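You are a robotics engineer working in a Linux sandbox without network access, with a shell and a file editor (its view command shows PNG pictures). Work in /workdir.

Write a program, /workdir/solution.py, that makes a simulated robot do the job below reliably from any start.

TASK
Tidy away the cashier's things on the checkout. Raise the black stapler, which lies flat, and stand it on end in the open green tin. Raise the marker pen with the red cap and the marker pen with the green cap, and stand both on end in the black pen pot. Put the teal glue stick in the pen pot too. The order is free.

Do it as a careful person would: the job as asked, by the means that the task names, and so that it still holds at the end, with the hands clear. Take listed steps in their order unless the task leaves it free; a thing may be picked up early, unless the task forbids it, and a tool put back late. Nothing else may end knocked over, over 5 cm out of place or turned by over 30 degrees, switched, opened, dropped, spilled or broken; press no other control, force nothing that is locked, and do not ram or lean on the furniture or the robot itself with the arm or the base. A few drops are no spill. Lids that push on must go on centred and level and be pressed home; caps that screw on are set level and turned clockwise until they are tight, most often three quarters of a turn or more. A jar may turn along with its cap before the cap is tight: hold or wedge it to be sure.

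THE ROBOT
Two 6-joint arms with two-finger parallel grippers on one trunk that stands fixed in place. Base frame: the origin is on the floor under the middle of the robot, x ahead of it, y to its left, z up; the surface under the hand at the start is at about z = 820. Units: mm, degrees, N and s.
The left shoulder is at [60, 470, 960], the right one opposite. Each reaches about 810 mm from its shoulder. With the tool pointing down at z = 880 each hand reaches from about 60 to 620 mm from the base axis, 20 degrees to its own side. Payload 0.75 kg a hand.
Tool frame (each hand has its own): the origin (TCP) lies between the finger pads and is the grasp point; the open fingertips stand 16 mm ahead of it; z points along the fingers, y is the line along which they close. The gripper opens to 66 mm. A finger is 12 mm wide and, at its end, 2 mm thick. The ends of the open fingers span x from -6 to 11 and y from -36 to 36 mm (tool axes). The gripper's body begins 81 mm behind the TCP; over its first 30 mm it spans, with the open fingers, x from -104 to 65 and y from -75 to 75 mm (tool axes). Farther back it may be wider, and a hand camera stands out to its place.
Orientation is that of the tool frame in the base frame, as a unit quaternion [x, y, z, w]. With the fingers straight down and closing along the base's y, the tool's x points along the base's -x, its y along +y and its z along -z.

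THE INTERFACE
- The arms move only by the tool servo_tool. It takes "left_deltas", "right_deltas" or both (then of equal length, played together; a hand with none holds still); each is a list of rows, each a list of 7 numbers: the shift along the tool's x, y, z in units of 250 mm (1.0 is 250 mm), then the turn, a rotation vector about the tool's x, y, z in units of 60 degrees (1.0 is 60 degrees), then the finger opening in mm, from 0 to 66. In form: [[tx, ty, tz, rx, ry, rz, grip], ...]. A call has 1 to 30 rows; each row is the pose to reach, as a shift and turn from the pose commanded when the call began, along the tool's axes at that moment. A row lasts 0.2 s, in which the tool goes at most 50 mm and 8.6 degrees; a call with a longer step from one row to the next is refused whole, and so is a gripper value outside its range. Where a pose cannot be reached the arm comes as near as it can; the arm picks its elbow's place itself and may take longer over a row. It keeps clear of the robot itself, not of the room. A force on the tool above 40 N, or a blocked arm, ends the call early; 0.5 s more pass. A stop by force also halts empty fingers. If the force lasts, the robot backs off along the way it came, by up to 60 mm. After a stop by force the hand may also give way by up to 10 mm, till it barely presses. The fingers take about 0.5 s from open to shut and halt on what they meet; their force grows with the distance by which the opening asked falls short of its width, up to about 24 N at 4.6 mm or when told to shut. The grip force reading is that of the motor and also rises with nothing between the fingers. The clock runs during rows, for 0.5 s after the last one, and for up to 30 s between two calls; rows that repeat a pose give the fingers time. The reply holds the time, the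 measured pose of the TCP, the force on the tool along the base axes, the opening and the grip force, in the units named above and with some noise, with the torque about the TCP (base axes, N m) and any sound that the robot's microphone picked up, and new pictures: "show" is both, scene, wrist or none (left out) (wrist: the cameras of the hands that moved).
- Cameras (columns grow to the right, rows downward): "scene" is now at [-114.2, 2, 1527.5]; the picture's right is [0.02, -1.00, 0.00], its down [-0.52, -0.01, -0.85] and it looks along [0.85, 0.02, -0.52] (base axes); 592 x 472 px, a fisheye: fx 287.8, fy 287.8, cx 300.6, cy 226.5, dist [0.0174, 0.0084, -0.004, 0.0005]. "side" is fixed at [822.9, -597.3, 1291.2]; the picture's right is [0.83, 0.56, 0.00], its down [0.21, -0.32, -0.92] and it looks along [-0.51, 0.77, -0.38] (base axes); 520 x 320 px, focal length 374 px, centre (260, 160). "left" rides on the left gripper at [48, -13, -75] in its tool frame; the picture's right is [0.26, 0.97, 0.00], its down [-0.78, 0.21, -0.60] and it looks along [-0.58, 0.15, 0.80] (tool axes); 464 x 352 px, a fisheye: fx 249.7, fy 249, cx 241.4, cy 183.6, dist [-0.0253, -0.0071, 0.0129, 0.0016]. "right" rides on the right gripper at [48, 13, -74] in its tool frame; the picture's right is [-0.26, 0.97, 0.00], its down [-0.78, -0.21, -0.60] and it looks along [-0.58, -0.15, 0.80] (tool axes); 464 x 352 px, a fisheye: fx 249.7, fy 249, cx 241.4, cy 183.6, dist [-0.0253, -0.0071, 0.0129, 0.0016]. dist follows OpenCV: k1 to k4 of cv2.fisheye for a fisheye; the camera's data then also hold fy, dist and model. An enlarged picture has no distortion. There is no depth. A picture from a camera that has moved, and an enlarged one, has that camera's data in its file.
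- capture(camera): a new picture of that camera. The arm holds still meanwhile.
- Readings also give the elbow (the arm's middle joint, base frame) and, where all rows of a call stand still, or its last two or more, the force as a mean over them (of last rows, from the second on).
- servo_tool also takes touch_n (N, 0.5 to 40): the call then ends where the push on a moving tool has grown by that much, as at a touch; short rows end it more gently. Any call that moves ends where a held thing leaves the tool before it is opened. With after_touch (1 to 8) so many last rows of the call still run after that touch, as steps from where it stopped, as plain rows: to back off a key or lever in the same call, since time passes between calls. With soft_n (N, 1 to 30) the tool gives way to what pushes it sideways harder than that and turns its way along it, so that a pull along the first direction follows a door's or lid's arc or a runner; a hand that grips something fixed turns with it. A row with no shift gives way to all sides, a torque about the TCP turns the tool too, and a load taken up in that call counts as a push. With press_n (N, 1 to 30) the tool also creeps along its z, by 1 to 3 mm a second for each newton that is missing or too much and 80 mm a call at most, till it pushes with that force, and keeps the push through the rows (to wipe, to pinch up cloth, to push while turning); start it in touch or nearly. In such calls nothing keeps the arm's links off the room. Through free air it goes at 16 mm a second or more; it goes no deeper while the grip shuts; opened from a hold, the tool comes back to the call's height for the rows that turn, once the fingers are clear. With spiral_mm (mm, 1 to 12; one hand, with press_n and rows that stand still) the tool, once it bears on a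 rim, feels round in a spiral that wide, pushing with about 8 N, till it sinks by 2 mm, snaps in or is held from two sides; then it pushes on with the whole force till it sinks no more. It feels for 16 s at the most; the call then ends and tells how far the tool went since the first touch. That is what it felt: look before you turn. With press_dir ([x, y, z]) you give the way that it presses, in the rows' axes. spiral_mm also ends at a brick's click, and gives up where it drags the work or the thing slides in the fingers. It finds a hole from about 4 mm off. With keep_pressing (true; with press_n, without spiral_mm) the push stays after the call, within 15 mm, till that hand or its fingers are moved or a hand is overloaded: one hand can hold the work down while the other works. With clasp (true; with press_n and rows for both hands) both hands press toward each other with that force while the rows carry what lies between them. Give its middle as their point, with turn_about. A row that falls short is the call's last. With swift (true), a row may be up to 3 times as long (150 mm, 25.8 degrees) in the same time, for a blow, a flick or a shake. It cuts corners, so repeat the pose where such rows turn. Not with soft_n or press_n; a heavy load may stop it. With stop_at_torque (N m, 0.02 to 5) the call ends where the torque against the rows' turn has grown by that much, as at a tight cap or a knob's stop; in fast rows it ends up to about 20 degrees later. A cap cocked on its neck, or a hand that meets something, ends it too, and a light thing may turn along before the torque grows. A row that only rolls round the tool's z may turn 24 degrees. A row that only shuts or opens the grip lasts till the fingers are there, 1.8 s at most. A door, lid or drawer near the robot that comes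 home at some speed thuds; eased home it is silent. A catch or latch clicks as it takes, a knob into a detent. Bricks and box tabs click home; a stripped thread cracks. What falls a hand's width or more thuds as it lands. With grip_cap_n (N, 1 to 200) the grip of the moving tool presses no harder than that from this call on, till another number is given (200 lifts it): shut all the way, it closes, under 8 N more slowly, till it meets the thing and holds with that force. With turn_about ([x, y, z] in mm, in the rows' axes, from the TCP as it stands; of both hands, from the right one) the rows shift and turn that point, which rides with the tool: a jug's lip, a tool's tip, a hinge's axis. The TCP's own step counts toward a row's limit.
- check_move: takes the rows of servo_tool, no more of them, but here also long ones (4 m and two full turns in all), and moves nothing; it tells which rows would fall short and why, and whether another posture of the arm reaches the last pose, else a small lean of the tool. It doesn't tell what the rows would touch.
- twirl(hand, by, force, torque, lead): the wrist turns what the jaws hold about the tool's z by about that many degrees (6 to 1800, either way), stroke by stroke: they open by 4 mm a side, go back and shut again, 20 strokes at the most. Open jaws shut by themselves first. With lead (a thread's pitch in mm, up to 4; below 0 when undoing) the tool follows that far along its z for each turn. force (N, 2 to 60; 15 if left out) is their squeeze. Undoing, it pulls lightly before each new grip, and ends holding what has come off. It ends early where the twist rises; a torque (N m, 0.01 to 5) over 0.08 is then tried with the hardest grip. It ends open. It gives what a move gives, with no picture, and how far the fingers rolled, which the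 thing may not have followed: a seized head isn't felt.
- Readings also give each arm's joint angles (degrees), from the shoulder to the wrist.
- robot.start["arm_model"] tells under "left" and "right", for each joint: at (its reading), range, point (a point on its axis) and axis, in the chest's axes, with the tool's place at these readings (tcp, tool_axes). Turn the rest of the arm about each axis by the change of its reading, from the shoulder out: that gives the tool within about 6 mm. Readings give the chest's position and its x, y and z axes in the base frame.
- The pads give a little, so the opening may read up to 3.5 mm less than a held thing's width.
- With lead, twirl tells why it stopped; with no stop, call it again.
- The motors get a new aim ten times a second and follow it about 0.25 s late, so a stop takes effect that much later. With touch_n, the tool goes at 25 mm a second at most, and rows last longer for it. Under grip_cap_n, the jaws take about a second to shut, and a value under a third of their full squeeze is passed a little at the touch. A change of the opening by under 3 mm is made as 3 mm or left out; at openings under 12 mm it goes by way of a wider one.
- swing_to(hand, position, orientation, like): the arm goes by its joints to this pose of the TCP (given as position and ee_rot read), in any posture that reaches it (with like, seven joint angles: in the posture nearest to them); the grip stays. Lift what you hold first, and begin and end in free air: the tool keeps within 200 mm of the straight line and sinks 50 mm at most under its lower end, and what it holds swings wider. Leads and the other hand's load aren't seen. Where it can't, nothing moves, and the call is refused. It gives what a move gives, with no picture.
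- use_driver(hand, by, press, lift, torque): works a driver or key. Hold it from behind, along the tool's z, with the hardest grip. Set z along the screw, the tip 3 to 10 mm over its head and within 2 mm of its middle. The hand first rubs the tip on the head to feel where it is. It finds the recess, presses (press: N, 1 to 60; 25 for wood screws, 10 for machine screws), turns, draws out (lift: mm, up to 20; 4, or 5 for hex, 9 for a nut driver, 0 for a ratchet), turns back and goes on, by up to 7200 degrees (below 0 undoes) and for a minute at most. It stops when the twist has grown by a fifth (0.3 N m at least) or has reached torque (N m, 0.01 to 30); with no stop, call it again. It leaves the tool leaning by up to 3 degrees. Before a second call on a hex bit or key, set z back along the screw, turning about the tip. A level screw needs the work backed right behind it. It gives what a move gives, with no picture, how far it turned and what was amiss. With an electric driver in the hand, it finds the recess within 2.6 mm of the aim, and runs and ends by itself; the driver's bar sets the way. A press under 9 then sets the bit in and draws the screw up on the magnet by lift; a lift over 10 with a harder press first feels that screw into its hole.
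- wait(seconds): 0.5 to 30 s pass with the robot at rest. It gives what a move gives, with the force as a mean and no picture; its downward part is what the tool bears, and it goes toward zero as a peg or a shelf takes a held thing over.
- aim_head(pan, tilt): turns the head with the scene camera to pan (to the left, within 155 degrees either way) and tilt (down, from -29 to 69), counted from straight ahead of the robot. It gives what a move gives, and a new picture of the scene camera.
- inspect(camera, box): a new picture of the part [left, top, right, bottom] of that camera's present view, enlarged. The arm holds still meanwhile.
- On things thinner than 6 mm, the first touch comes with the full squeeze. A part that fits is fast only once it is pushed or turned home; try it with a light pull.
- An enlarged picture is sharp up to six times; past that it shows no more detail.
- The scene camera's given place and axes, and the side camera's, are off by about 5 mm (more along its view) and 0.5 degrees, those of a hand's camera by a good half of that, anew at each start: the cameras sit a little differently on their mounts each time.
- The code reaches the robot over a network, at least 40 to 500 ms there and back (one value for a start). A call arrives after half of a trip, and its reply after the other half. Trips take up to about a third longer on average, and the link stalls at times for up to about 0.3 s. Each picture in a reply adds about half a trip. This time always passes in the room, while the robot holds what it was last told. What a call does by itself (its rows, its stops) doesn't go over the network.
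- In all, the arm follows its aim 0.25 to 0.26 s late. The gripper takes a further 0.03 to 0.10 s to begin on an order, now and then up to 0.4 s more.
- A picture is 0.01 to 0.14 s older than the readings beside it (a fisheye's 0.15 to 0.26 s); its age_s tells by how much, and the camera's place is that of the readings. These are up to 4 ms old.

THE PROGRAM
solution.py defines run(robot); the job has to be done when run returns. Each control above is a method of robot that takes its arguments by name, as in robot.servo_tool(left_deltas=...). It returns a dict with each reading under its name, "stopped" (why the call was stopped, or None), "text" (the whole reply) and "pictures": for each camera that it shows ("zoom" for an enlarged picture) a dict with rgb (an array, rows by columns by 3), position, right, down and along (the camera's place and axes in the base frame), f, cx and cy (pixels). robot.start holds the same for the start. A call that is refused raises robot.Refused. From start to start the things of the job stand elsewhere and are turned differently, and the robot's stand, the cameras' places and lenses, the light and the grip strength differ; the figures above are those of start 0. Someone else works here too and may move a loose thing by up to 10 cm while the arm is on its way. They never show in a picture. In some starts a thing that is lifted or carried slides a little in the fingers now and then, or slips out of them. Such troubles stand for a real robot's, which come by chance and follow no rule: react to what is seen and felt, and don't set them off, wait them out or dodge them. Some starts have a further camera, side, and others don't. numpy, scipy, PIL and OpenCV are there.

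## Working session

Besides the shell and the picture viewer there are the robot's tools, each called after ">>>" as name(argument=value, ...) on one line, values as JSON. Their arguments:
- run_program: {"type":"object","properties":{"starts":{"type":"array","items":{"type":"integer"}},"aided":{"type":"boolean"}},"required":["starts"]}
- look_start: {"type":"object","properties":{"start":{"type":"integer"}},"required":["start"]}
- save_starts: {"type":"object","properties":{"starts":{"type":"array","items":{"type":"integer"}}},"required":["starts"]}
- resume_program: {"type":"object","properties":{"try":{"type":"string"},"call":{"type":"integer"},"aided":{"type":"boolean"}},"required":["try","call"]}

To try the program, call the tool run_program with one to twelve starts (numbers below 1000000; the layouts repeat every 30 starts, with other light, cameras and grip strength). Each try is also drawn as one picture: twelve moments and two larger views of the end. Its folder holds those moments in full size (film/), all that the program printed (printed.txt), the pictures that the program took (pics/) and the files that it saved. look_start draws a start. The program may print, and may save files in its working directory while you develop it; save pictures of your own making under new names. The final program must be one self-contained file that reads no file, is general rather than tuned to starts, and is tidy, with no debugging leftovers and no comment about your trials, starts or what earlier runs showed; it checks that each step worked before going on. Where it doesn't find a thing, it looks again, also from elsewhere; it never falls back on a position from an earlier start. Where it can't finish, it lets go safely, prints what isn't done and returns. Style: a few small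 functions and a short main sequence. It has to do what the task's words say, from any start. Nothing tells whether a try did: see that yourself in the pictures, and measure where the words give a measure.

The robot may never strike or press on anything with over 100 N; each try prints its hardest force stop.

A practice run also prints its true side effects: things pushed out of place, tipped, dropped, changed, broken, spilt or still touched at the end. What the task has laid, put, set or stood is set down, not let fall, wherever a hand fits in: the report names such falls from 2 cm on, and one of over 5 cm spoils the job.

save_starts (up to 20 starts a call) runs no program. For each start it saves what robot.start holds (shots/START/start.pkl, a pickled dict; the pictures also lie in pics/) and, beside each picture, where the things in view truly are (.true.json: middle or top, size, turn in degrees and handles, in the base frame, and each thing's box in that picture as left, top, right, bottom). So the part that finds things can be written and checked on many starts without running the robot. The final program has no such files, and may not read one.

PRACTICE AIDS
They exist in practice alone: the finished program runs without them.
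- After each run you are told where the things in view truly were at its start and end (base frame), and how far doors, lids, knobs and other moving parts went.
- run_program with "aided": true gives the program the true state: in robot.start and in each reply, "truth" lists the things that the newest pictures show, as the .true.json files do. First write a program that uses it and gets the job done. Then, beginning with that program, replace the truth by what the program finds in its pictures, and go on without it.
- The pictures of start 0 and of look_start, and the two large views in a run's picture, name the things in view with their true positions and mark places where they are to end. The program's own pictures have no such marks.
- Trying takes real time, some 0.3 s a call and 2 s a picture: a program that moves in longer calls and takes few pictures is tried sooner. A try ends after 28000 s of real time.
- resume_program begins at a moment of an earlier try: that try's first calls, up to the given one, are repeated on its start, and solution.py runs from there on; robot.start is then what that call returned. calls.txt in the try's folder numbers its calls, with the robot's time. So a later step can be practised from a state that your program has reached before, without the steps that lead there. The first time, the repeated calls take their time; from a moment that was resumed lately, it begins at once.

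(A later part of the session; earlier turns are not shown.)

```bash
cd /workdir; cat src/00*.py src/10_geometry.py src/20_shapes.py 2>/dev/null
```

```text
"""Tidy the checkout: the stapler goes on end into the green tin, the glue stick and both markers into the pen pot.

Lengths are in mm and angles in degrees. A pose is a 4x4 matrix in the base frame; most helpers take stacks of them.
"""
from collections import namedtuple
from itertools import product

import cv2
import numpy as np
from scipy import ndimage
from scipy.optimize import differential_evolution
from scipy.spatial.transform import Rotation

TABLE = 820.0
X, Y, Z = np.eye(3)
RANDOM = np.random.default_rng(0)


class Setback(Exception):
    """A step did not work out as planned."""


# ---------------------------------------------------------------- geometry

def unit(v):
    return v / np.maximum(np.linalg.norm(v, axis=-1, keepdims=True), 1e-9)


def shift(offset):
    pose = np.tile(np.eye(4), np.shape(offset)[:-1] + (1, 1))
    pose[..., :3, 3] = offset
    return pose


def spin(rotvec):
    pose = shift(np.zeros(np.shape(rotvec)))
    pose[..., :3, :3] = Rotation.from_rotvec(np.reshape(rotvec, (-1, 3)), degrees=True).as_matrix().reshape(
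        pose[..., :3, :3].shape)
    return pose


def turn(axis, angle):
    return spin(np.multiply.outer(angle, axis))


def rotvec(pose):
    return Rotation.from_matrix(pose[..., :3, :3]).as_rotvec(degrees=True)


def inverse(pose):
    return np.linalg.inv(pose)


def moved(pose, points):
    return points @ np.swapaxes(pose[..., :3, :3], -1, -2) + pose[..., None, :3, 3]


def ramp(value, low, high):
    return np.clip((value - low) / (high - low), 0, 1)


def grid(*ranges):
    return np.array(list(product(*ranges)), float)


# ---------------------------------------------------------------- shapes
# A shape is a list of skins. A skin runs along x through rings of points, and each band between two rings has a paint.

UNSEEN, RED, GREEN, TEAL, BOTTLE_GREEN, BLACK, PALE, BARE = range(8)
Skin = namedtuple("Skin", "quads paints")


def skin(rings, paints):
    rings = np.array(rings, float)
    beside = np.roll(rings, -1, 1)
    return Skin(np.stack([rings[:-1], beside[:-1], beside[1:], rings[1:]], 2), np.array(paints))


def lathe(*profile):
    """A round skin from rows of (x, radius, paint of the band that ends there)."""
    angles = np.radians(np.arange(0, 360, 15))
    return skin([np.c_[np.full(24, x), r * np.cos(angles), r * np.sin(angles)] for x, r, _ in profile],
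                [paint for _, _, paint in profile[1:]])


def bar(*profile, bevel=0.0):
    """A closed black skin of oblong section from rows of (x, half width, bottom, top)."""
    rings = [[(x, w, low + bevel), (x, w, top - bevel), (x, w - bevel, top), (x, bevel - w, top),
              (x, -w, top - bevel), (x, -w, low + bevel), (x, bevel - w, low), (x, w - bevel, low)]
             for x, w, low, top in profile]
    rings = [[np.mean(rings[0], 0)] * 8] + rings + [[np.mean(rings[-1], 0)] * 8]
    return skin(rings, [BLACK] * (len(rings) - 1))


def marker(paint):
    return [lathe((-67.5, 0, 0), (-67.5, 8.5, paint), (-59.5, 8.5, paint), (21, 9, PALE), (64, 9.2, paint),
                  (67.5, 7, paint), (67.5, 0, paint))]


GLUE = [lathe((-48.5, 0, 0), (-48.5, 12, PALE), (10, 12.3, PALE), (45.5, 12.3, TEAL), (48.5, 10, TEAL), (48.5, 0, TEAL))]
STAPLER = [bar((-75, 12, -30, -22), (-68, 19, -30, -22), (68, 19, -30, -22), (75, 12, -30, -22), bevel=2),
           bar((-68, 11, 14, 23.5), (-61, 16, 13, 27), (-25, 16, 8.5, 30), (20, 16, 3.5, 24), (66, 16, -2, 12),
               (72, 13, -2, 8), bevel=4),
           bar((37, 14, -24, 2), (68, 14, -24, 2), bevel=1)]
TIN = [lathe((-55, 0, 0), (-55, 45, BOTTLE_GREEN), (55, 45, BOTTLE_GREEN), (55, 0, BOTTLE_GREEN))]
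POT = [lathe((-48, 0, 0), (-48, 39.5, BLACK), (-41, 39.5, BLACK), (-41, 0, BLACK)),
       lathe((44, 39, 0), (46.5, 40, BLACK), (49, 39, BLACK), (49, 37.5, BLACK), (44, 37.5, BLACK))]


def borders(skin_, eye):
    """The edges at which a paint ends as seen from eye: their ends, outward normals and paints."""
    quads, paints = skin_
    normal = np.cross(quads[:, :, 2] - quads[:, :, 0], quads[:, :, 3] - quads[:, :, 1])
    seen = (((eye - quads.mean(2)) * normal).sum(-1) > 0) * paints[:, None]
    edges = []
    for side, (step, axis) in enumerate([(1, 0), (-1, 1), (-1, 0), (1, 1)]):
        beside = np.roll(seen, step, axis)
        border = (seen > 0) & (seen != beside) & ((seen != PALE) | (beside == UNSEEN))
        edges.append((quads[border][:, side], quads[border][:, (side + 1) % 4], seen[border]))
    start, end, paint = map(np.concatenate, zip(*edges))
    return start, end, np.cross(end - start, unit(eye - start)), paint


def outline(shape, eye, count):
    """Evenly spaced points on the borders that no other skin covers, with their outward normals and paints."""
    edges = [borders(skin_, eye) for skin_ in shape]
    start, end, outward, paint = map(np.concatenate, zip(*edges))
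    length = np.r_[0, np.cumsum(np.linalg.norm(outward, axis=1) + 1e-9)]
    place = np.interp(np.linspace(0, length[-1], 600, endpoint=False), length, np.arange(len(length)))
    i = place.astype(int)
    points, normals = start[i] + (end - start)[i] * (place - i)[:, None], unit(outward[i])
    covered = [((points + 2 * normals - eye) @ unit(planes).T <= 0).all(1) for _, _, planes, _ in edges]
    free = np.flatnonzero(~np.any(covered, 0))
    keep = free[np.linspace(0, len(free) - 1, count).astype(int)]
    return points[keep], normals[keep], paint[i][keep]


# A rest is a pose that a thing can take on the counter. The rest tells where along x the thing can be gripped, how far
# past its axis the fingertips go, how wide it is there and how far the middle of that width lies off its axis.
Rest = namedtuple("Rest", "pose grips bite width offset", defaults=((), 0, 0, 0))


class Thing:
    """A thing of the job, with x as its long axis. It either has a home to go into or a floor for others."""

    def __init__(self, name, shape, rests, home=None, floor=0, lean=0):
        self.name, self.shape, self.rests, self.home, self.floor, self.lean = name, shape, rests, home, floor, lean
        quads = np.concatenate([part.quads.reshape(-1, 4, 3) for part in shape])
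        self.half, self.radius = quads[..., :2].max((0, 1))
        points = np.linspace(*np.linspace(quads[:, :2], quads[:, :1:-1], 30).transpose(2, 0, 1, 3), 5).reshape(-1, 3)
        hollow = (np.linalg.norm(points[:, 1:], axis=1) < self.radius - 3) & (home is None)
        self.skin_points = np.unique(points[~hollow].round(), axis=0)
        self.points = self.skin_points[np.unique(self.skin_points // 12, axis=0, return_index=True)[1]]
        self.round = shape is not STAPLER
        self.pose, self.rest, self.grip, self.stowed, self.setbacks = None, rests[0], None, False, 0


def describe_things():
    """The two containers, then the things that go into them."""
    def standing(height):
        return shift(Z * height / 2) @ turn(Y, -90)

    tin = Thing("green tin", TIN, [Rest(standing(110))], floor=31)
    pot = Thing("pen pot", POT, [Rest(standing(98))], floor=4)
    stapler = [Rest(shift(30 * Z), (20, 29, 38, -20, -29, -38), 14, 30),
               Rest(shift(19 * Z) @ turn(X, 90), (45,), 14, 46, 6), Rest(shift(19 * Z) @ turn(X, -90), (45,), 14, 46, -6),
               Rest(shift(28 * Z) @ turn(Y, 11) @ turn(X, 180), (20, 29, 38, -20, -29), 8, 37)]
    glue = [Rest(standing(97), (36,), 9, 24), Rest(shift(12.3 * Z), (36, -36), 9, 24)]
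    pen = [Rest(shift(9 * Z), (47, -47), 8, 18)]
    return [tin, pot, Thing("stapler", STAPLER, stapler, tin), Thing("glue stick", GLUE, glue, pot, lean=-5),
            Thing("red marker", marker(RED), pen, pot, lean=4), Thing("green marker", marker(GREEN), pen, pot, lean=4)]


def block(near, far):
    """Points on the faces of a tapered block between two rectangles of (x0, x1, y0, y1, z)."""
    sizes = max(near[1] - near[0], far[1] - far[0]), max(near[3] - near[2], far[3] - far[2]), near[4] - far[4]
    share = grid(*[np.linspace(0, 1, 2 + int(size / 16)) for size in sizes])
    share = share[((share == 0) | (share == 1)).any(1)]
    x0, x1, y0, y1, z = (np.array(near) + np.subtract(far, near) * share[:, 2:]).T
    return np.c_[x0 + (x1 - x0) * share[:, 0], y0 + (y1 - y0) * share[:, 1], z]


FINGER = block((-6, 11, 0, 2, 16), (-30, 30, 0, 22, -70))
HAND_BODY = [block((-22, 22, -75, 75, -75), (-22, 22, -75, 75, -100)),
             block((-38, 22, -28, 28, -100), (-30, 30, -30, 30, -230)),
             block((-118, -65, -26, 26, -92), (-118, -38, -26, 26, -138)),
             block((36, 65, -28, 28, -75), (22, 65, -28, 28, -100))]


def fingers(opening):
    return [(FINGER + Y * opening / 2) * [1, side, 1] for side in (1, -1)]


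def hand_points(opening):
    return np.concatenate(fingers(opening) + HAND_BODY)
```

```bash
cd /workdir; cat src/30_vision.py src/40_room.py
```

```text
# ---------------------------------------------------------------- vision

Sighting = namedtuple("Sighting", "support pose rest")
CONVINCING = 0.45


def paint_maps(rgb):
    """How much each pixel looks like each paint, from 0 to 1. The counter gives the white."""
    rgb = cv2.GaussianBlur(rgb.astype(np.float32), (0, 0), 0.7)
    light = rgb.min(2)
    low, high = np.percentile(light, [65, 95])
    r, g, b = np.moveaxis(rgb / np.median(rgb[(light >= low) & (light <= high)], 0), 2, 0)
    level = np.maximum(np.maximum(r, g), b)
    vivid = (level - np.minimum(np.minimum(r, g), b)) / (level + 0.08)
    maps = np.zeros(rgb.shape[:2] + (8,), np.float32)
    maps[..., RED] = ramp((r - np.maximum(g, b)) / (r + 0.08), 0.06, 0.26)
    maps[..., GREEN] = ramp((g - np.maximum(r, b)) / (g + 0.08), 0.08, 0.25)
    maps[..., TEAL] = ramp((np.minimum(g, b) - r) / (level + 0.08), 0.1, 0.28)
    maps[..., BOTTLE_GREEN] = ramp(level, 0.55, 0.35) * ramp((g - r) / (g + 0.03), -0.16, 0.1)
    maps[..., BLACK] = ramp(level, 0.55, 0.3) * ramp(vivid, 0.35, 0.2)
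    maps[..., PALE] = 4 * np.log(level + 0.1)
    maps[..., BARE] = ramp(level, 0.38, 0.52) * ramp(vivid, 0.18, 0.08)
    return maps


class View:
    """An undistorted picture with its camera."""

    def __init__(self, picture):
        self.rgb = picture["rgb"]
        self.eye = np.array(picture["position"], float)
        self.axes = np.array([picture["right"], picture["down"], picture["along"]], float)
        self.lens = np.array([[picture["f"], 0, picture["cx"]], [0, picture["f"], picture["cy"]], [0, 0, 1]])
        self.maps = paint_maps(self.rgb)
        self.maps[[0, -1]] = self.maps[:, [0, -1]] = np.nan

    def move(self, correction):
        self.eye, self.axes = moved(correction, self.eye[None])[0], self.axes @ correction[:3, :3].T

    def pixels(self, points, pose=np.eye(4)):
        matrix = self.lens @ self.axes @ (shift(-self.eye) @ pose)[..., :3, :]
        u, v, depth = np.moveaxis(matrix.astype(np.float32) @ np.c_[points, np.ones(len(points))].T.astype(np.float32),
                                  -2, 0)
        depth = np.maximum(depth, 1)
        return u / depth, v / depth

    def sample(self, points, paints, pose=np.eye(4)):
        u, v = self.pixels(points, pose)
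        rows, columns = self.maps.shape[:2]
        return self.maps[np.clip(v + 0.5, 0, rows - 1).astype(int), np.clip(u + 0.5, 0, columns - 1).astype(int), paints]

    def cover(self, clouds, margin):
        """The pixels within margin of the convex hulls of these clouds of points."""
        mask = np.zeros(self.maps.shape[:2], np.uint8)
        for points in clouds:
            depth = (points - self.eye) @ self.axes[2]
            if (depth > 15).any():
                hull = cv2.convexHull(np.stack(self.pixels(points[depth > 15]), 1).astype(np.int32))
                cv2.fillConvexPoly(mask, hull, 1)
                cv2.polylines(mask, [hull], True, 1, 1 + int(2 * margin * self.lens[0, 0] / depth.max()))
        return mask > 0

    def ignore(self, clouds, margin):
        self.maps[self.cover(clouds, margin)] = np.nan
        return self

    def steps(self, border, poses, reaches):
        """How sharply each paint ends at each border point; NaN where the picture does not tell."""
        points, outward, paints = border
        steps = np.array([self.sample(points - reach * outward, paints, poses)
                          - self.sample(points + reach * outward, paints, poses) for reach in reaches])
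        return np.where(paints == PALE, np.minimum(abs(steps), 0.6), steps).mean(0)


def nudged(pose, moves, pivot):
    """The pose after each move: a shift and a turn about the point pivot, along the base axes."""
    return shift(pivot + moves[..., :3]) @ spin(moves[..., 3:]) @ shift(-pivot) @ pose


def outline_in(view, shape, pose, count):
    return outline(shape, moved(inverse(pose), view.eye[None])[0], count)


def fit(shape, views, guess, spread, pivot=None):
    """The pose near guess whose outline best meets the pictures. Spread is the doubt in x, y, z and about them."""
    spread, pivot = np.array(spread, float), guess[:3, 3] if pivot is None else pivot

    def cost(moves, lines, reaches):
        poses = nudged(guess, moves.T * spread, pivot)
        return 0.004 * (moves ** 2).sum(0) - sum(np.nan_to_num(view.steps(line, poses, reaches)).mean(-1)
                                                 for view, line in zip(views, lines))

    pose, moves = guess, RANDOM.normal(size=(8000, 6)).clip(-3, 3)
    for count, reaches in (50, [4]), (120, [0.7, 2]):
        lines = [outline_in(view, shape, pose, count) for view in views]
        best = moves[np.argsort(cost(moves.T, lines, reaches))[:50]]
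        found = differential_evolution(cost, [(-4, 4)] * 6, (lines, reaches), init=best, maxiter=20 + count // 3,
                                       tol=0, recombination=0.9, polish=False, vectorized=True, updating="deferred",
                                       seed=0)
        moves = np.r_[found.population, (found.x + 0.15 * RANDOM.normal(size=(200, 6))).clip(-4, 4)]
        pose = nudged(guess, found.x * spread, pivot)
    return pose


def support(shape, view, pose, pale=0.3):
    """The share of the outline that the picture bears out, from 0 to 1. Pale edges count for less."""
    line = outline_in(view, shape, pose, 120)
    steps, weights = view.steps(line, pose, [2]), np.where(line[2] == PALE, pale, 1)
    return np.nansum(steps * weights) / max(weights[np.isfinite(steps)].sum(), weights.sum() / 3)


def likely_poses(shape, rest, view, spots, count):
    """The few poses at these spots of the counter that look most like the shape at rest."""
    spots = np.c_[spots, np.full(len(spots), TABLE)]
    facing = shift(spots) @ turn(Z, np.degrees(np.arctan2(*(spots - view.eye).T[1::-1])))
    middle = facing[np.linalg.norm(spots - spots.mean(0), axis=1).argmin()]
    turned = turn(Z, np.arange(0, 1 if stands(rest) else 360, 12)) @ rest
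    scores = []
    for local in turned:
        line, poses = outline_in(view, shape, middle @ local, 48), facing @ local
        around = view.sample(line[0][::2] + 6 * line[1][::2], BARE, poses)
        steps = view.steps([part[line[2] != PALE] for part in line], poses, [4])
        scores.append(np.nan_to_num(steps).mean(1) + 0.4 * np.nan_to_num(around).mean(1))
    scores, found = np.array(scores), []
    for _ in range(count):
        way, spot = np.unravel_index(scores.argmax(), scores.shape)
        found.append(facing[spot] @ turned[way])
        alike = turned[:, :3, 0] @ turned[way, :3, 0] > 0
        scores[np.ix_(alike, np.linalg.norm(spots - spots[spot], axis=1) < 45)] = -np.inf
    return found


def stands(pose):
    return abs(pose[2, 0]) > 0.7


def best_of(sightings):
    return max(sightings, key=lambda sighting: sighting.support)


def find_near(thing, view, centre):
    """The thing's likeliest pose on the counter around centre. Its usual rest is favoured."""
    spots = centre[:2] + grid(range(-120, 121, 5), range(-120, 121, 5))
    found = []
    for rest in thing.rests:
        for guess in likely_poses(thing.shape, rest.pose, view, spots, 3):
            pose = fit(thing.shape, [view], guess, [4, 4, 0.2, 0.2, 0.2, 5])
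            found.append(Sighting(support(thing.shape, view, pose) - 0.06 * (rest is not thing.rests[0]), pose, rest))
    return best_of(found)


def find_inside(thing, view):
    """The thing's likeliest pose in its container."""
    middle = shift(np.r_[thing.home.pose[:2, 3], TABLE + thing.home.floor + thing.half])
    guesses = [middle @ turn(Z, heading) @ turn(Y, 90 * end)
               for heading in range(0, 1 if thing.round else 360, 45) for end in (1, -1)]
    poses = [fit(thing.shape, [view], guess, [7, 7, 0.5, 6, 6, 10]) for guess in guesses]
    return best_of(Sighting(support(thing.shape, view, pose), pose, None) for pose in poses)


# ---------------------------------------------------------------- free space

CELL = 4.0
ROOM_CORNER, ROOM_SIZE = np.array([100, -900, TABLE]), (200, 450, 105)
CELLS = ROOM_CORNER + CELL * np.c_[np.indices(ROOM_SIZE[:2]).reshape(2, -1).T, np.zeros(ROOM_SIZE[0] * ROOM_SIZE[1])]
FAR = 48.0


def cell_of(points):
    index = np.clip((points - ROOM_CORNER) / CELL + 0.5, 0, np.subtract(ROOM_SIZE, 1)).astype(int)
    return tuple(np.moveaxis(index, -1, 0))


def clutter(view, things):
    """For each cell, the most that an unknown thing can rise there, and how far the cell lies inside the counter."""
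    def morph(mask, operation, size):
        return cv2.morphologyEx(mask.astype(np.uint8), operation, np.ones((size, size))) > 0

    def at(mask, height):
        u, v = view.pixels(CELLS + Z * height)
        return ndimage.map_coordinates(mask, [v, u], order=0, mode="nearest").reshape(ROOM_SIZE[:2])

    known = view.cover([moved(t.pose, t.points) for t in things if t.pose is not None], 12)
    contrast = ndimage.morphological_gradient(np.nan_to_num(view.maps[..., PALE]), 3)
    busy = ~(view.maps[..., BARE] > 0.5) | (contrast > 0.45)
    patches = ndimage.label(morph(~at(busy, 0), cv2.MORPH_OPEN, 9)[:110])[0]
    busy = morph(morph(busy & ~known, cv2.MORPH_CLOSE, 5), cv2.MORPH_OPEN, 4)
    bare = np.argwhere(patches == np.bincount(patches.ravel())[1:].argmax() + 1)[:, ::-1]
    counter = cv2.fillConvexPoly(np.zeros(ROOM_SIZE[:2], np.uint8), cv2.convexHull(bare.astype(np.int32)), 1)
    inside = ndimage.distance_transform_edt(np.maximum.accumulate(counter)) * CELL
    columns = [at(busy, 0) & (inside > 24)] + [at(busy | known, height) for height in range(10, 340, 10)]
    return 10.0 * np.cumprod(columns, 0).sum(0), inside


class Room:
    """Distances to what stands on the counter, leaving out the thing in hand."""

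    def __init__(self, heights, inside, things):
        self.inside, heights = inside, heights.copy()
        for thing in things:
            points = moved(thing.pose, thing.skin_points)
            np.maximum.at(heights, cell_of(points)[:2], points[:, 2] - TABLE)
        layers = np.stack([cv2.distanceTransform((heights <= CELL * k).astype(np.uint8), cv2.DIST_L2, 5)
                           for k in range(ROOM_SIZE[2])], -1).clip(0, FAR / CELL) ** 2
        self.field = layers.copy()
        for k in range(1, int(FAR / CELL)):
            np.minimum(self.field[..., k:], layers[..., :-k] + k * k, out=self.field[..., k:])
        self.field = np.sqrt(self.field) * CELL - CELL / 2

    def gap(self, poses, points, counter=True):
        """The least clearance of the points at each pose."""
        points = moved(poses, points)
        gap = self.field[cell_of(points)].min(-1)
        return np.minimum(gap, points[..., 2].min(-1) - TABLE) if counter else gap
```

```bash
cd /workdir; cat src/50_arm.py src/60_plan.py
```

```text
# ---------------------------------------------------------------- arms and cameras

UPPER_ARM, FOREARM, HAND = np.array([59.5, 0, 300]), 300.0, 199.8
JOINT_LOW, JOINT_HIGH = np.array([-172, -95, 40, -172, 10, -172]), np.array([172, 66, 165, 172, 123, 172])
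ROW_TURNS = np.array([3, 2.5, 3, 6, 5, 7])
OPEN = 66.0


class Arm:
    """One arm. Joint angles are those of the right arm; the left one's are mirrored."""

    def __init__(self, robot, name):
        self.robot, self.name, side = robot, name, 1 if name == "left" else -1
        self.shoulder = np.array([60, 470 * side, 960])
        self.mirror = np.array([-side, 1, 1, -side, 1, -side])
        self.rest = shift([260, 470 * side, 1130]) @ turn(Y, 180)
        self.opening = OPEN
        self.read(robot.start)
        self.aim = self.pose
        self.mount = inverse(self.pose) @ camera_pose(robot.start["pictures"][name])

    def read(self, reply):
        self.pose = shift(reply[self.name + "_position"])
        self.pose[:3, :3] = Rotation.from_quat(reply[self.name + "_ee_rot"]).as_matrix()
        self.joints = np.delete(reply[self.name + "_joint angles"], 2) * self.mirror
        self.width, self.upthrust = reply[self.name + "_gripper_width"], reply[self.name + "_wrist_force"][2]
        if reply.get("stopped"):
            self.aim = self.pose
            raise Setback(reply["stopped"].split(";")[0])

    def forward(self, joints):
        q = np.moveaxis(joints, -1, 0)
        return (shift(self.shoulder) @ turn(Z, q[0]) @ turn(Y, q[1]) @ shift(UPPER_ARM) @ turn(Y, q[2])
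                @ shift(FOREARM * Z) @ turn(Z, q[3]) @ turn(Y, q[4]) @ turn(Z, q[5]) @ shift(HAND * Z))

    def solve(self, poses):
        """The joint angles for these poses; a pose out of reach gives a straight elbow."""
        x, y, z = np.moveaxis(poses[..., :3, 3] - HAND * poses[..., :3, 2] - self.shoulder, -1, 0)
        upper, crank = np.linalg.norm(UPPER_ARM), np.arctan2(UPPER_ARM[0], UPPER_ARM[2])
        bend = np.arccos(np.clip((x * x + y * y + z * z - upper ** 2 - FOREARM ** 2) / (2 * upper * FOREARM), -1, 1))
        lean = np.arctan2(np.hypot(x, y), z) - np.arctan2(FOREARM * np.sin(bend), upper + FOREARM * np.cos(bend))
        q = np.degrees([np.arctan2(y, x), lean - crank, bend + crank])
        m = turn(Y, -q[1] - q[2]) @ turn(Z, -q[0]) @ poses
        wrist = [np.arctan2(m[..., 1, 2], m[..., 0, 2]), np.arccos(m[..., 2, 2].clip(-1, 1)),
                 np.arctan2(m[..., 2, 1], -m[..., 2, 0])]
        return np.stack([*q, *np.degrees(wrist)], -1)

    def send(self, poses):
        """Command these poses, one per row."""
        for first in range(0, len(poses), 18):
            steps = inverse(self.aim) @ poses[first:first + 18]
            rows = [[*step[:3, 3] / 250, *rotvec(step) / 60, self.opening] for step in steps]
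            reply = self.robot.servo_tool(**{self.name + "_deltas": np.array(rows).tolist()})
            self.aim = self.aim @ steps[-1]
            self.read(reply)

    def follow(self, path, speed):
        """Run along a path of joint angles at up to speed mm per row, commanding ahead by the joints' lag."""
        lag, commands = self.solve(self.aim) - self.joints, [self.solve(self.aim)]
        for joints, step in zip(path[1:], np.diff(path, axis=0) * len(path)):
            falling, rising = lags(joints)
            if abs(path[-1] - path[0]).max() > 3:
                lag = lag.clip(falling, rising)
            lag = np.select([step > 0.25, step < -0.25], [np.maximum(lag, rising), np.minimum(lag, falling)], lag)
            commands.append(joints + lag)
        commands = np.array(commands)
        poses = self.forward(commands)
        steps = inverse(poses[:-1]) @ poses[1:]
        rows = np.max([np.linalg.norm(steps[:, :3, 3], axis=1) / speed, np.linalg.norm(rotvec(steps), axis=1) / 7.5,
                       (abs(np.diff(commands, axis=0)) / ROW_TURNS).max(1)], 0)
        rows = np.r_[0, np.cumsum(rows + 1e-6)]
        marks = np.linspace(0, rows[-1], int(rows[-1]) + 2)[1:]
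        self.send(self.forward(np.transpose([np.interp(marks, rows, column) for column in commands.T])))

    def slide(self, goal, speed=12):
        """One straight move of the tool."""
        share = np.linspace(0, 1, 9)[:, None]
        poses = (shift(share * (goal - self.pose)[:3, 3]) @ self.pose @ spin(share * rotvec(inverse(self.pose) @ goal)))
        path = self.solve(poses)
        if not np.isfinite(strain(path[-1])) or abs(np.diff(path, axis=0)).max() > 30:
            raise Setback(f"the {self.name} hand cannot reach")
        self.follow(path, speed)

    def settle(self, goal, within=2.5, speed=12):
        """Slide to goal and correct until the tool is there or bears on something; tell whether it bears."""
        for _ in range(5):
            self.slide(goal, speed)
            if self.bearing() or (np.linalg.norm((goal - self.pose)[:3, 3] * [1, 1, 0.7]) < within
                                  and np.linalg.norm(rotvec(inverse(self.pose) @ goal)) < within / 2):
                break
        return self.bearing()

    def lower(self, goal):
        """Go down to goal, the last of the way in short steps, or until the tool bears on something."""
        return any(self.settle(shift(rise * Z) @ goal, within=3 if rise > 12 else 4) for rise in (14, 9, 6, 3, 0))

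    def bearing(self):
        """Whether the tool rests on something, so that the shoulder trails by more than its friction explains."""
        return self.upthrust > 14 or (self.solve(self.aim) - self.joints - lags(self.joints)[1])[1] > 0.7

    def set_jaws(self, opening):
        self.opening = opening
        self.send(np.array([self.aim] * 3))

    def holds(self):
        return self.opening == 0 and self.width > 6

    def swing(self, pose):
        reply = self.robot.swing_to(hand=self.name, position=pose[:3, 3].tolist(),
                                    orientation=Rotation.from_matrix(pose[:3, :3]).as_quat().tolist(),
                                    like=np.insert(self.solve(pose) * self.mirror, 2, 0).tolist())
        self.aim = pose
        self.read(reply)

    def lookout(self, target):
        """A high pose from which the hand's camera looks down on target."""
        x, y, z = target - self.shoulder
        out = np.clip(np.hypot(x, y) - 430, 110, 330)
        tilt = np.degrees(np.arctan2(np.hypot(x, y) - out, 420 - z)) - 12
        return (shift(self.shoulder) @ turn(Z, np.degrees(np.arctan2(y, x))) @ shift([out, 0, 420])
                @ turn(Y, 180 - tilt) @ shift(HAND * Z))

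    def blocks(self):
        return [moved(self.pose, part) for part in fingers(self.width) + HAND_BODY]

    def look(self, target, size):
        view = zoom(self.robot, self.name, self.pose @ self.mount, target, size)
        return view.ignore(self.blocks()[:2], 2)


def lags(joints):
    """How far each joint trails its command as its angle falls and as it rises. The arm's weight adds to that."""
    upper, fore = np.radians([joints[1], joints[1] + joints[2]])
    lever = UPPER_ARM @ [np.cos(upper), 0, np.sin(upper)] + 0.8 * FOREARM * np.sin(fore)
    return (np.array([-0.15, -0.45 - lever / 200, -0.85, -0.15, -0.25, -0.25]),
            np.array([0.15, 0.85 - lever / 360, 0.05, 0.15, 0.2, 0.25]))


def strain(joints):
    """A cost for postures near the arm's limits, infinite beyond them."""
    q = np.moveaxis(joints, -1, 0)
    bend, roll = np.radians(q[4:])
    camera_to_forearm = -0.885 * np.sin(bend) * np.cos(roll) - 0.465 * np.cos(bend)
    cost = (9 * ramp(q[2], 68, 44) ** 2 + 4 * ramp(q[2], 145, 165) ** 2 + 8 * ramp(q[4], 40, 10) ** 2
            + 8 * ramp(q[4], 110, 123) ** 2 + 8 * ramp(np.maximum(abs(q[3]), abs(q[5])), 150, 172) ** 2
            + 8 * ramp(camera_to_forearm, 0.75, 0.9) ** 2)
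    within = ((joints > JOINT_LOW) & (joints < JOINT_HIGH)).all(-1) & (camera_to_forearm < 0.9)
    return np.where(within, cost, np.inf)


def camera_pose(picture):
    pose = shift(picture["position"])
    pose[:3, :3] = np.transpose([picture["right"], picture["down"], picture["along"]])
    return pose


def zoom(robot, camera, pose, target, size):
    """An enlarged view about size mm across around target, from the fisheye camera that stands at pose."""
    lens = robot.start["pictures"][camera]
    ray = moved(inverse(pose), target[None])[0]
    centre = [lens["cx"], lens["cy"]] + lens["f"] * np.arccos(unit(ray)[2]) * unit(ray[:2])
    limits = np.array(lens["rgb"].shape[1::-1])
    reach = min(lens["f"] * np.arctan(size / 2 / np.linalg.norm(ray)), limits.min() / 2)
    centre = np.clip(centre, reach, limits - reach)
    box = np.r_[centre - reach, centre + reach].astype(int).tolist()
    return View(robot.inspect(camera=camera, box=box)["pictures"]["zoom"])


# ---------------------------------------------------------------- planning
# A grip is the tool's pose in the frame of the thing, and its end (1 or -1) is the end of the thing that goes on top.

Grip = namedtuple("Grip", "pose end cost")
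Plan = namedtuple("Plan", "arm grip grasp goal relay")
CONTAINER_WALL = 2.5


def shortfall(value, wanted, least):
    """A cost that grows from 0 at wanted to 10 at least, and is infinite below."""
    return np.where(value >= least, 10 * ramp(value, wanted, least) ** 2, np.inf)


def grips(thing):
    """Ways to take a thing near one end, with the hand leaning out over that end."""
    rest, upright = thing.rest, stands(thing.pose)
    level = np.eye(4) if upright else inverse(spin(rotvec(rest.pose)))
    for along, tilt, flip in product(rest.grips, range(0, 85 if upright else 45, 7), (1, -1)):
        end = np.sign(along)
        pose = turn(Y, 180 + end * tilt) @ turn(Z, 90 + 90 * end * flip)
        depth = rest.bite + moved(pose, FINGER)[:, 2].min()
        cost = (abs(along) - rest.grips[0]) / 5 + (end < 0) + 1.5 * thing.setbacks * RANDOM.random()
        yield Grip(level @ shift([along, rest.offset, -depth]) @ pose, end, cost)


def viewpoint(grip, share=1.0):
    """The move back from the grasp that brings the thing into the view of the hand's camera."""
    camera_on_top = grip.pose[0, 0] * grip.end > 0
    return shift(share * np.array([-8, 0, -115] if camera_on_top else [55, 0, -95]))


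def opening_for(thing):
    return min(thing.rest.width + 30, OPEN)


def grasps(thing, grip, poses):
    """Tool poses that take the thing at these poses, kept off the counter, and how much depth that costs."""
    tools = poses @ grip.pose
    lift = np.maximum(TABLE + 1 - moved(tools, np.concatenate(fingers(thing.rest.width)))[..., 2].min(-1), 0)
    return shift(np.multiply.outer(lift, Z)) @ tools, lift


def pick_costs(arm, room, thing, grip, poses):
    """The tool poses for taking the thing from each of these poses, and their costs."""
    tools, lost = grasps(thing, grip, poses)
    stages = np.stack([tools, shift(40 * Z) @ tools, tools @ viewpoint(grip, 0.5), tools @ viewpoint(grip)])
    joints = arm.solve(stages)
    cost = strain(joints).max(0) + shortfall(-lost, -1.5, -7)
    cost[abs(joints - joints[0]).max((0, 2)) > 60] = np.inf
    ok = np.isfinite(cost)
    cost[ok] += (shortfall(room.gap(stages[:, ok], hand_points(opening_for(thing)), False).min(0), 30, 3)
                 + shortfall(room.gap(stages[:, ok], np.concatenate(HAND_BODY)).min(0), 30, 12))
    return tools, cost


def rolled(thing):
    """The poses of the thing that look the same and offer another way to approach it."""
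    if stands(thing.pose):
        return turn_in_place(thing.pose, np.arange(0, 360, 15))
    return thing.pose @ turn(X, np.arange(-32, 33, 8) if thing.round else [0])


def turn_in_place(pose, angles):
    return shift(pose[:3, 3]) @ turn(Z, angles) @ shift(-pose[:3, 3]) @ pose


def slots(thing, things):
    """Bearings along the container's wall at which the thing fits in snugly beside what is there, with costs."""
    bearings = np.arange(0, 360, 15 if thing.round else 360)
    feet = thing.home.pose[:2, 3] + slot_radius(thing) * turn(Z, bearings)[:, :2, 0]
    gaps = [np.linalg.norm(feet[:, None] - moved(t.pose, np.linspace(-X, X, 20) * t.half)[:, :2], axis=-1).min(1)
            - t.radius - thing.radius for t in things if t.stowed and t.home is thing.home]
    gap = np.min(gaps, 0) if gaps else np.full(len(bearings), 12)
    cost = np.where(gap < 12, 1.5, -0.5) * (12 - gap)
    keep = cost <= cost.min() + 3
    return bearings[keep], cost[keep] - cost.min()


def slot_radius(thing):
    """How far from the container's middle the thing's foot goes, so that its side comes close to the rim."""
    if not thing.round:
        return 0
    return (thing.home.radius - CONTAINER_WALL - thing.radius - 3
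            - 2 * thing.home.half * np.tan(np.radians(max(thing.lean, 0))))


def foot(thing, end):
    """The middle of the thing's lower end, in its own frame."""
    points = thing.skin_points[-end * thing.skin_points[:, 0] > thing.half - 15]
    return np.r_[-end * thing.half, (points.min(0) + points.max(0))[1:] / 2]


def stowed_poses(thing, end, bearing, heading, spare):
    """The thing's poses over its container, at the rim and inside, spare mm above the container's floor."""
    centre = np.r_[thing.home.pose[:2, 3], TABLE]
    outward = turn(Z, bearing)[..., :3, 0]
    stance = turn(Z, bearing) @ turn(Y, thing.lean) @ turn(Z, heading - bearing) @ turn(Y, -90 * end)
    entry = min(slot_radius(thing), thing.home.radius - thing.radius - 15) * outward + (2 * thing.home.half + 12) * Z
    over = [shift(centre + entry + rise * Z) @ stance @ shift(-foot(thing, end))
            for rise in (38 if thing.round else 24, 0)]
    floor = centre + slot_radius(thing) * outward + np.multiply.outer(thing.home.floor + spare, Z)
    return np.stack(over + [shift(floor) @ stance @ shift(end * thing.half * X)])


def hiding(eye, target, points):
    """A cost for points that stand in the way between an eye and its target."""
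    ray = unit(eye - target)[..., None, :]
    offsets = points - target[..., None, :]
    along = np.maximum((offsets * ray).sum(-1, keepdims=True), 0)
    return ramp(np.linalg.norm(offsets - along * ray, axis=-1).min(-1), 45, 10)


def stow_costs(cell, arm, room, thing, grip):
    """Bearings and headings for standing the thing in its container, the tool poses over it and their costs."""
    bearings, costs = slots(thing, cell.things)
    goals = grid(bearings, range(0, 360, 12), (-1, 8))
    poses = stowed_poses(thing, grip.end, *goals.T)
    tools = poses @ grip.pose
    joints = arm.solve(tools)
    cost = strain(joints).max(0) + np.repeat(costs, 60) + goals[:, 2] / 3
    cost[abs(joints - joints[0]).max((0, 2)) > 60] = np.inf
    ok = np.isfinite(cost)
    pinch, body = np.concatenate(fingers(thing.rest.width + 8)), np.concatenate(HAND_BODY)
    cost[ok] += (shortfall(room.gap(tools[2, ok], pinch), 9, -1) + shortfall(room.gap(tools[:, ok], body).min(0), 35, 10))
    eyes = cell.head[:3, 3], (cell.other(arm).lookout(thing.home.pose[:3, 3]) @ arm.mount)[:3, 3]
    for eye, share in product(eyes, (0, 1)):
        target = moved(poses[0, ok], -share * grip.end * thing.half * X[None])[:, 0]
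        cost[ok] += (1 + 3 * share) * hiding(eye, target, moved(tools[0, ok], body))
    return goals, tools[0], cost


def free_poses(thing, room):
    """Poses at the most open spots of the counter between the arms, turned in many ways."""
    spots = grid(range(300, 520, 45), range(-225, 230, 45), [TABLE])
    ring = np.array([[0, 0, 5]]) + [radius * turn(Z, a)[:3, 0] for a in range(0, 360, 30) for radius in (0, 45, 90)]
    space = np.minimum(room.gap(shift(spots), ring, False), room.inside[cell_of(spots)[:2]] - 70)
    return shift(spots[space >= min(25, np.sort(space)[-4])])[:, None] @ turn(Z, np.arange(0, 360, 20)) @ thing.rest.pose


def make_plan(cell, room, thing):
    """The cheapest way into the container or, where there is no good one, to a spot from which there is."""
    options = []
    for arm, grip in product(cell.arms, list(grips(thing))):
        grasp, pick = pick_costs(arm, room, thing, grip, rolled(thing))
        options.append((arm, grip, grasp, pick + grip.cost, *stow_costs(cell, arm, room, thing, grip)))
    best, plan = np.inf, None
    for arm, grip, grasp, pick, goals, tools, stow in options:
        cost = pick[:, None] + stow + abs(arm.solve(grasp)[:, None] - arm.solve(tools)).max(-1) / 120
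        if cost.min() < best:
            i, j = np.unravel_index(cost.argmin(), cost.shape)
            best, plan = cost.min(), Plan(arm, grip, grasp[i], goals[j], False)
    if best < 16:
        return best, plan
    poses = free_poses(thing, room)
    landings = [pick_costs(arm, room, thing, grip, poses.reshape(-1, 4, 4))[1].reshape(poses.shape[:2])
                for arm, grip, *_ in options]
    onward = np.min([landing + grip.cost + stow.min() for landing, (_, grip, *_, stow) in zip(landings, options)], 0)
    if stands(thing.pose):
        onward = onward.min(1, keepdims=True)
    for landing, (arm, grip, grasp, pick, *_) in zip(landings, options):
        cost = 12 + pick.min() + landing + onward
        if cost.min() < best:
            best = cost.min()
            plan = Plan(arm, grip, grasp[pick.argmin()], poses.reshape(-1, 4, 4)[cost.argmin()], True)
    return best, plan


def route(arm, room, goal, load=np.zeros((0, 3))):
    """A path of joint angles to the goal pose that arcs over what is in the way and keeps a load over the counter."""
    share = np.linspace(0, 1, 31)[:, None]
    arc, onward = np.sin(np.pi / 2 * ramp(np.minimum(share, 1 - share), 0, 0.3)), (1 - np.cos(np.pi * share)) / 2
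    bends = grid([0], range(-48, 17, 8), range(-36, 25, 12), [0], [0], [0])
    paths = arm.joints + onward * (arm.solve(goal) - arm.joints) + arc * bends[:, None]
    poses = arm.forward(paths)
    gap = room.gap(poses, np.r_[hand_points(arm.width), load])
    wanted = np.minimum(FAR - CELL, np.minimum(gap[:, :1] + 200 * share.T, gap[:, -1:] + 200 * (1 - share.T)))
    cost = (np.maximum(wanted - gap, 0) ** 2).sum(1) / 30 + np.linalg.norm(bends, axis=1) / 12
    cost += np.minimum(strain(paths), 100).mean(1) + ramp(poses[..., 0, 3], 230, 130).mean(1) * 10
    if len(load):
        middle = moved(poses, load.mean(0, keepdims=True))[..., 0, :]
        cost += (15 * ramp(room.inside[cell_of(middle)[:2]], 100, 0) + (middle[..., 2] - TABLE) / 40).mean(1)
    best = cost.argmin()
    if (gap[best] < np.minimum(wanted[best] - 8, 10)).any():
        raise Setback(f"no free way for the {arm.name} arm")
    return paths[best]
```

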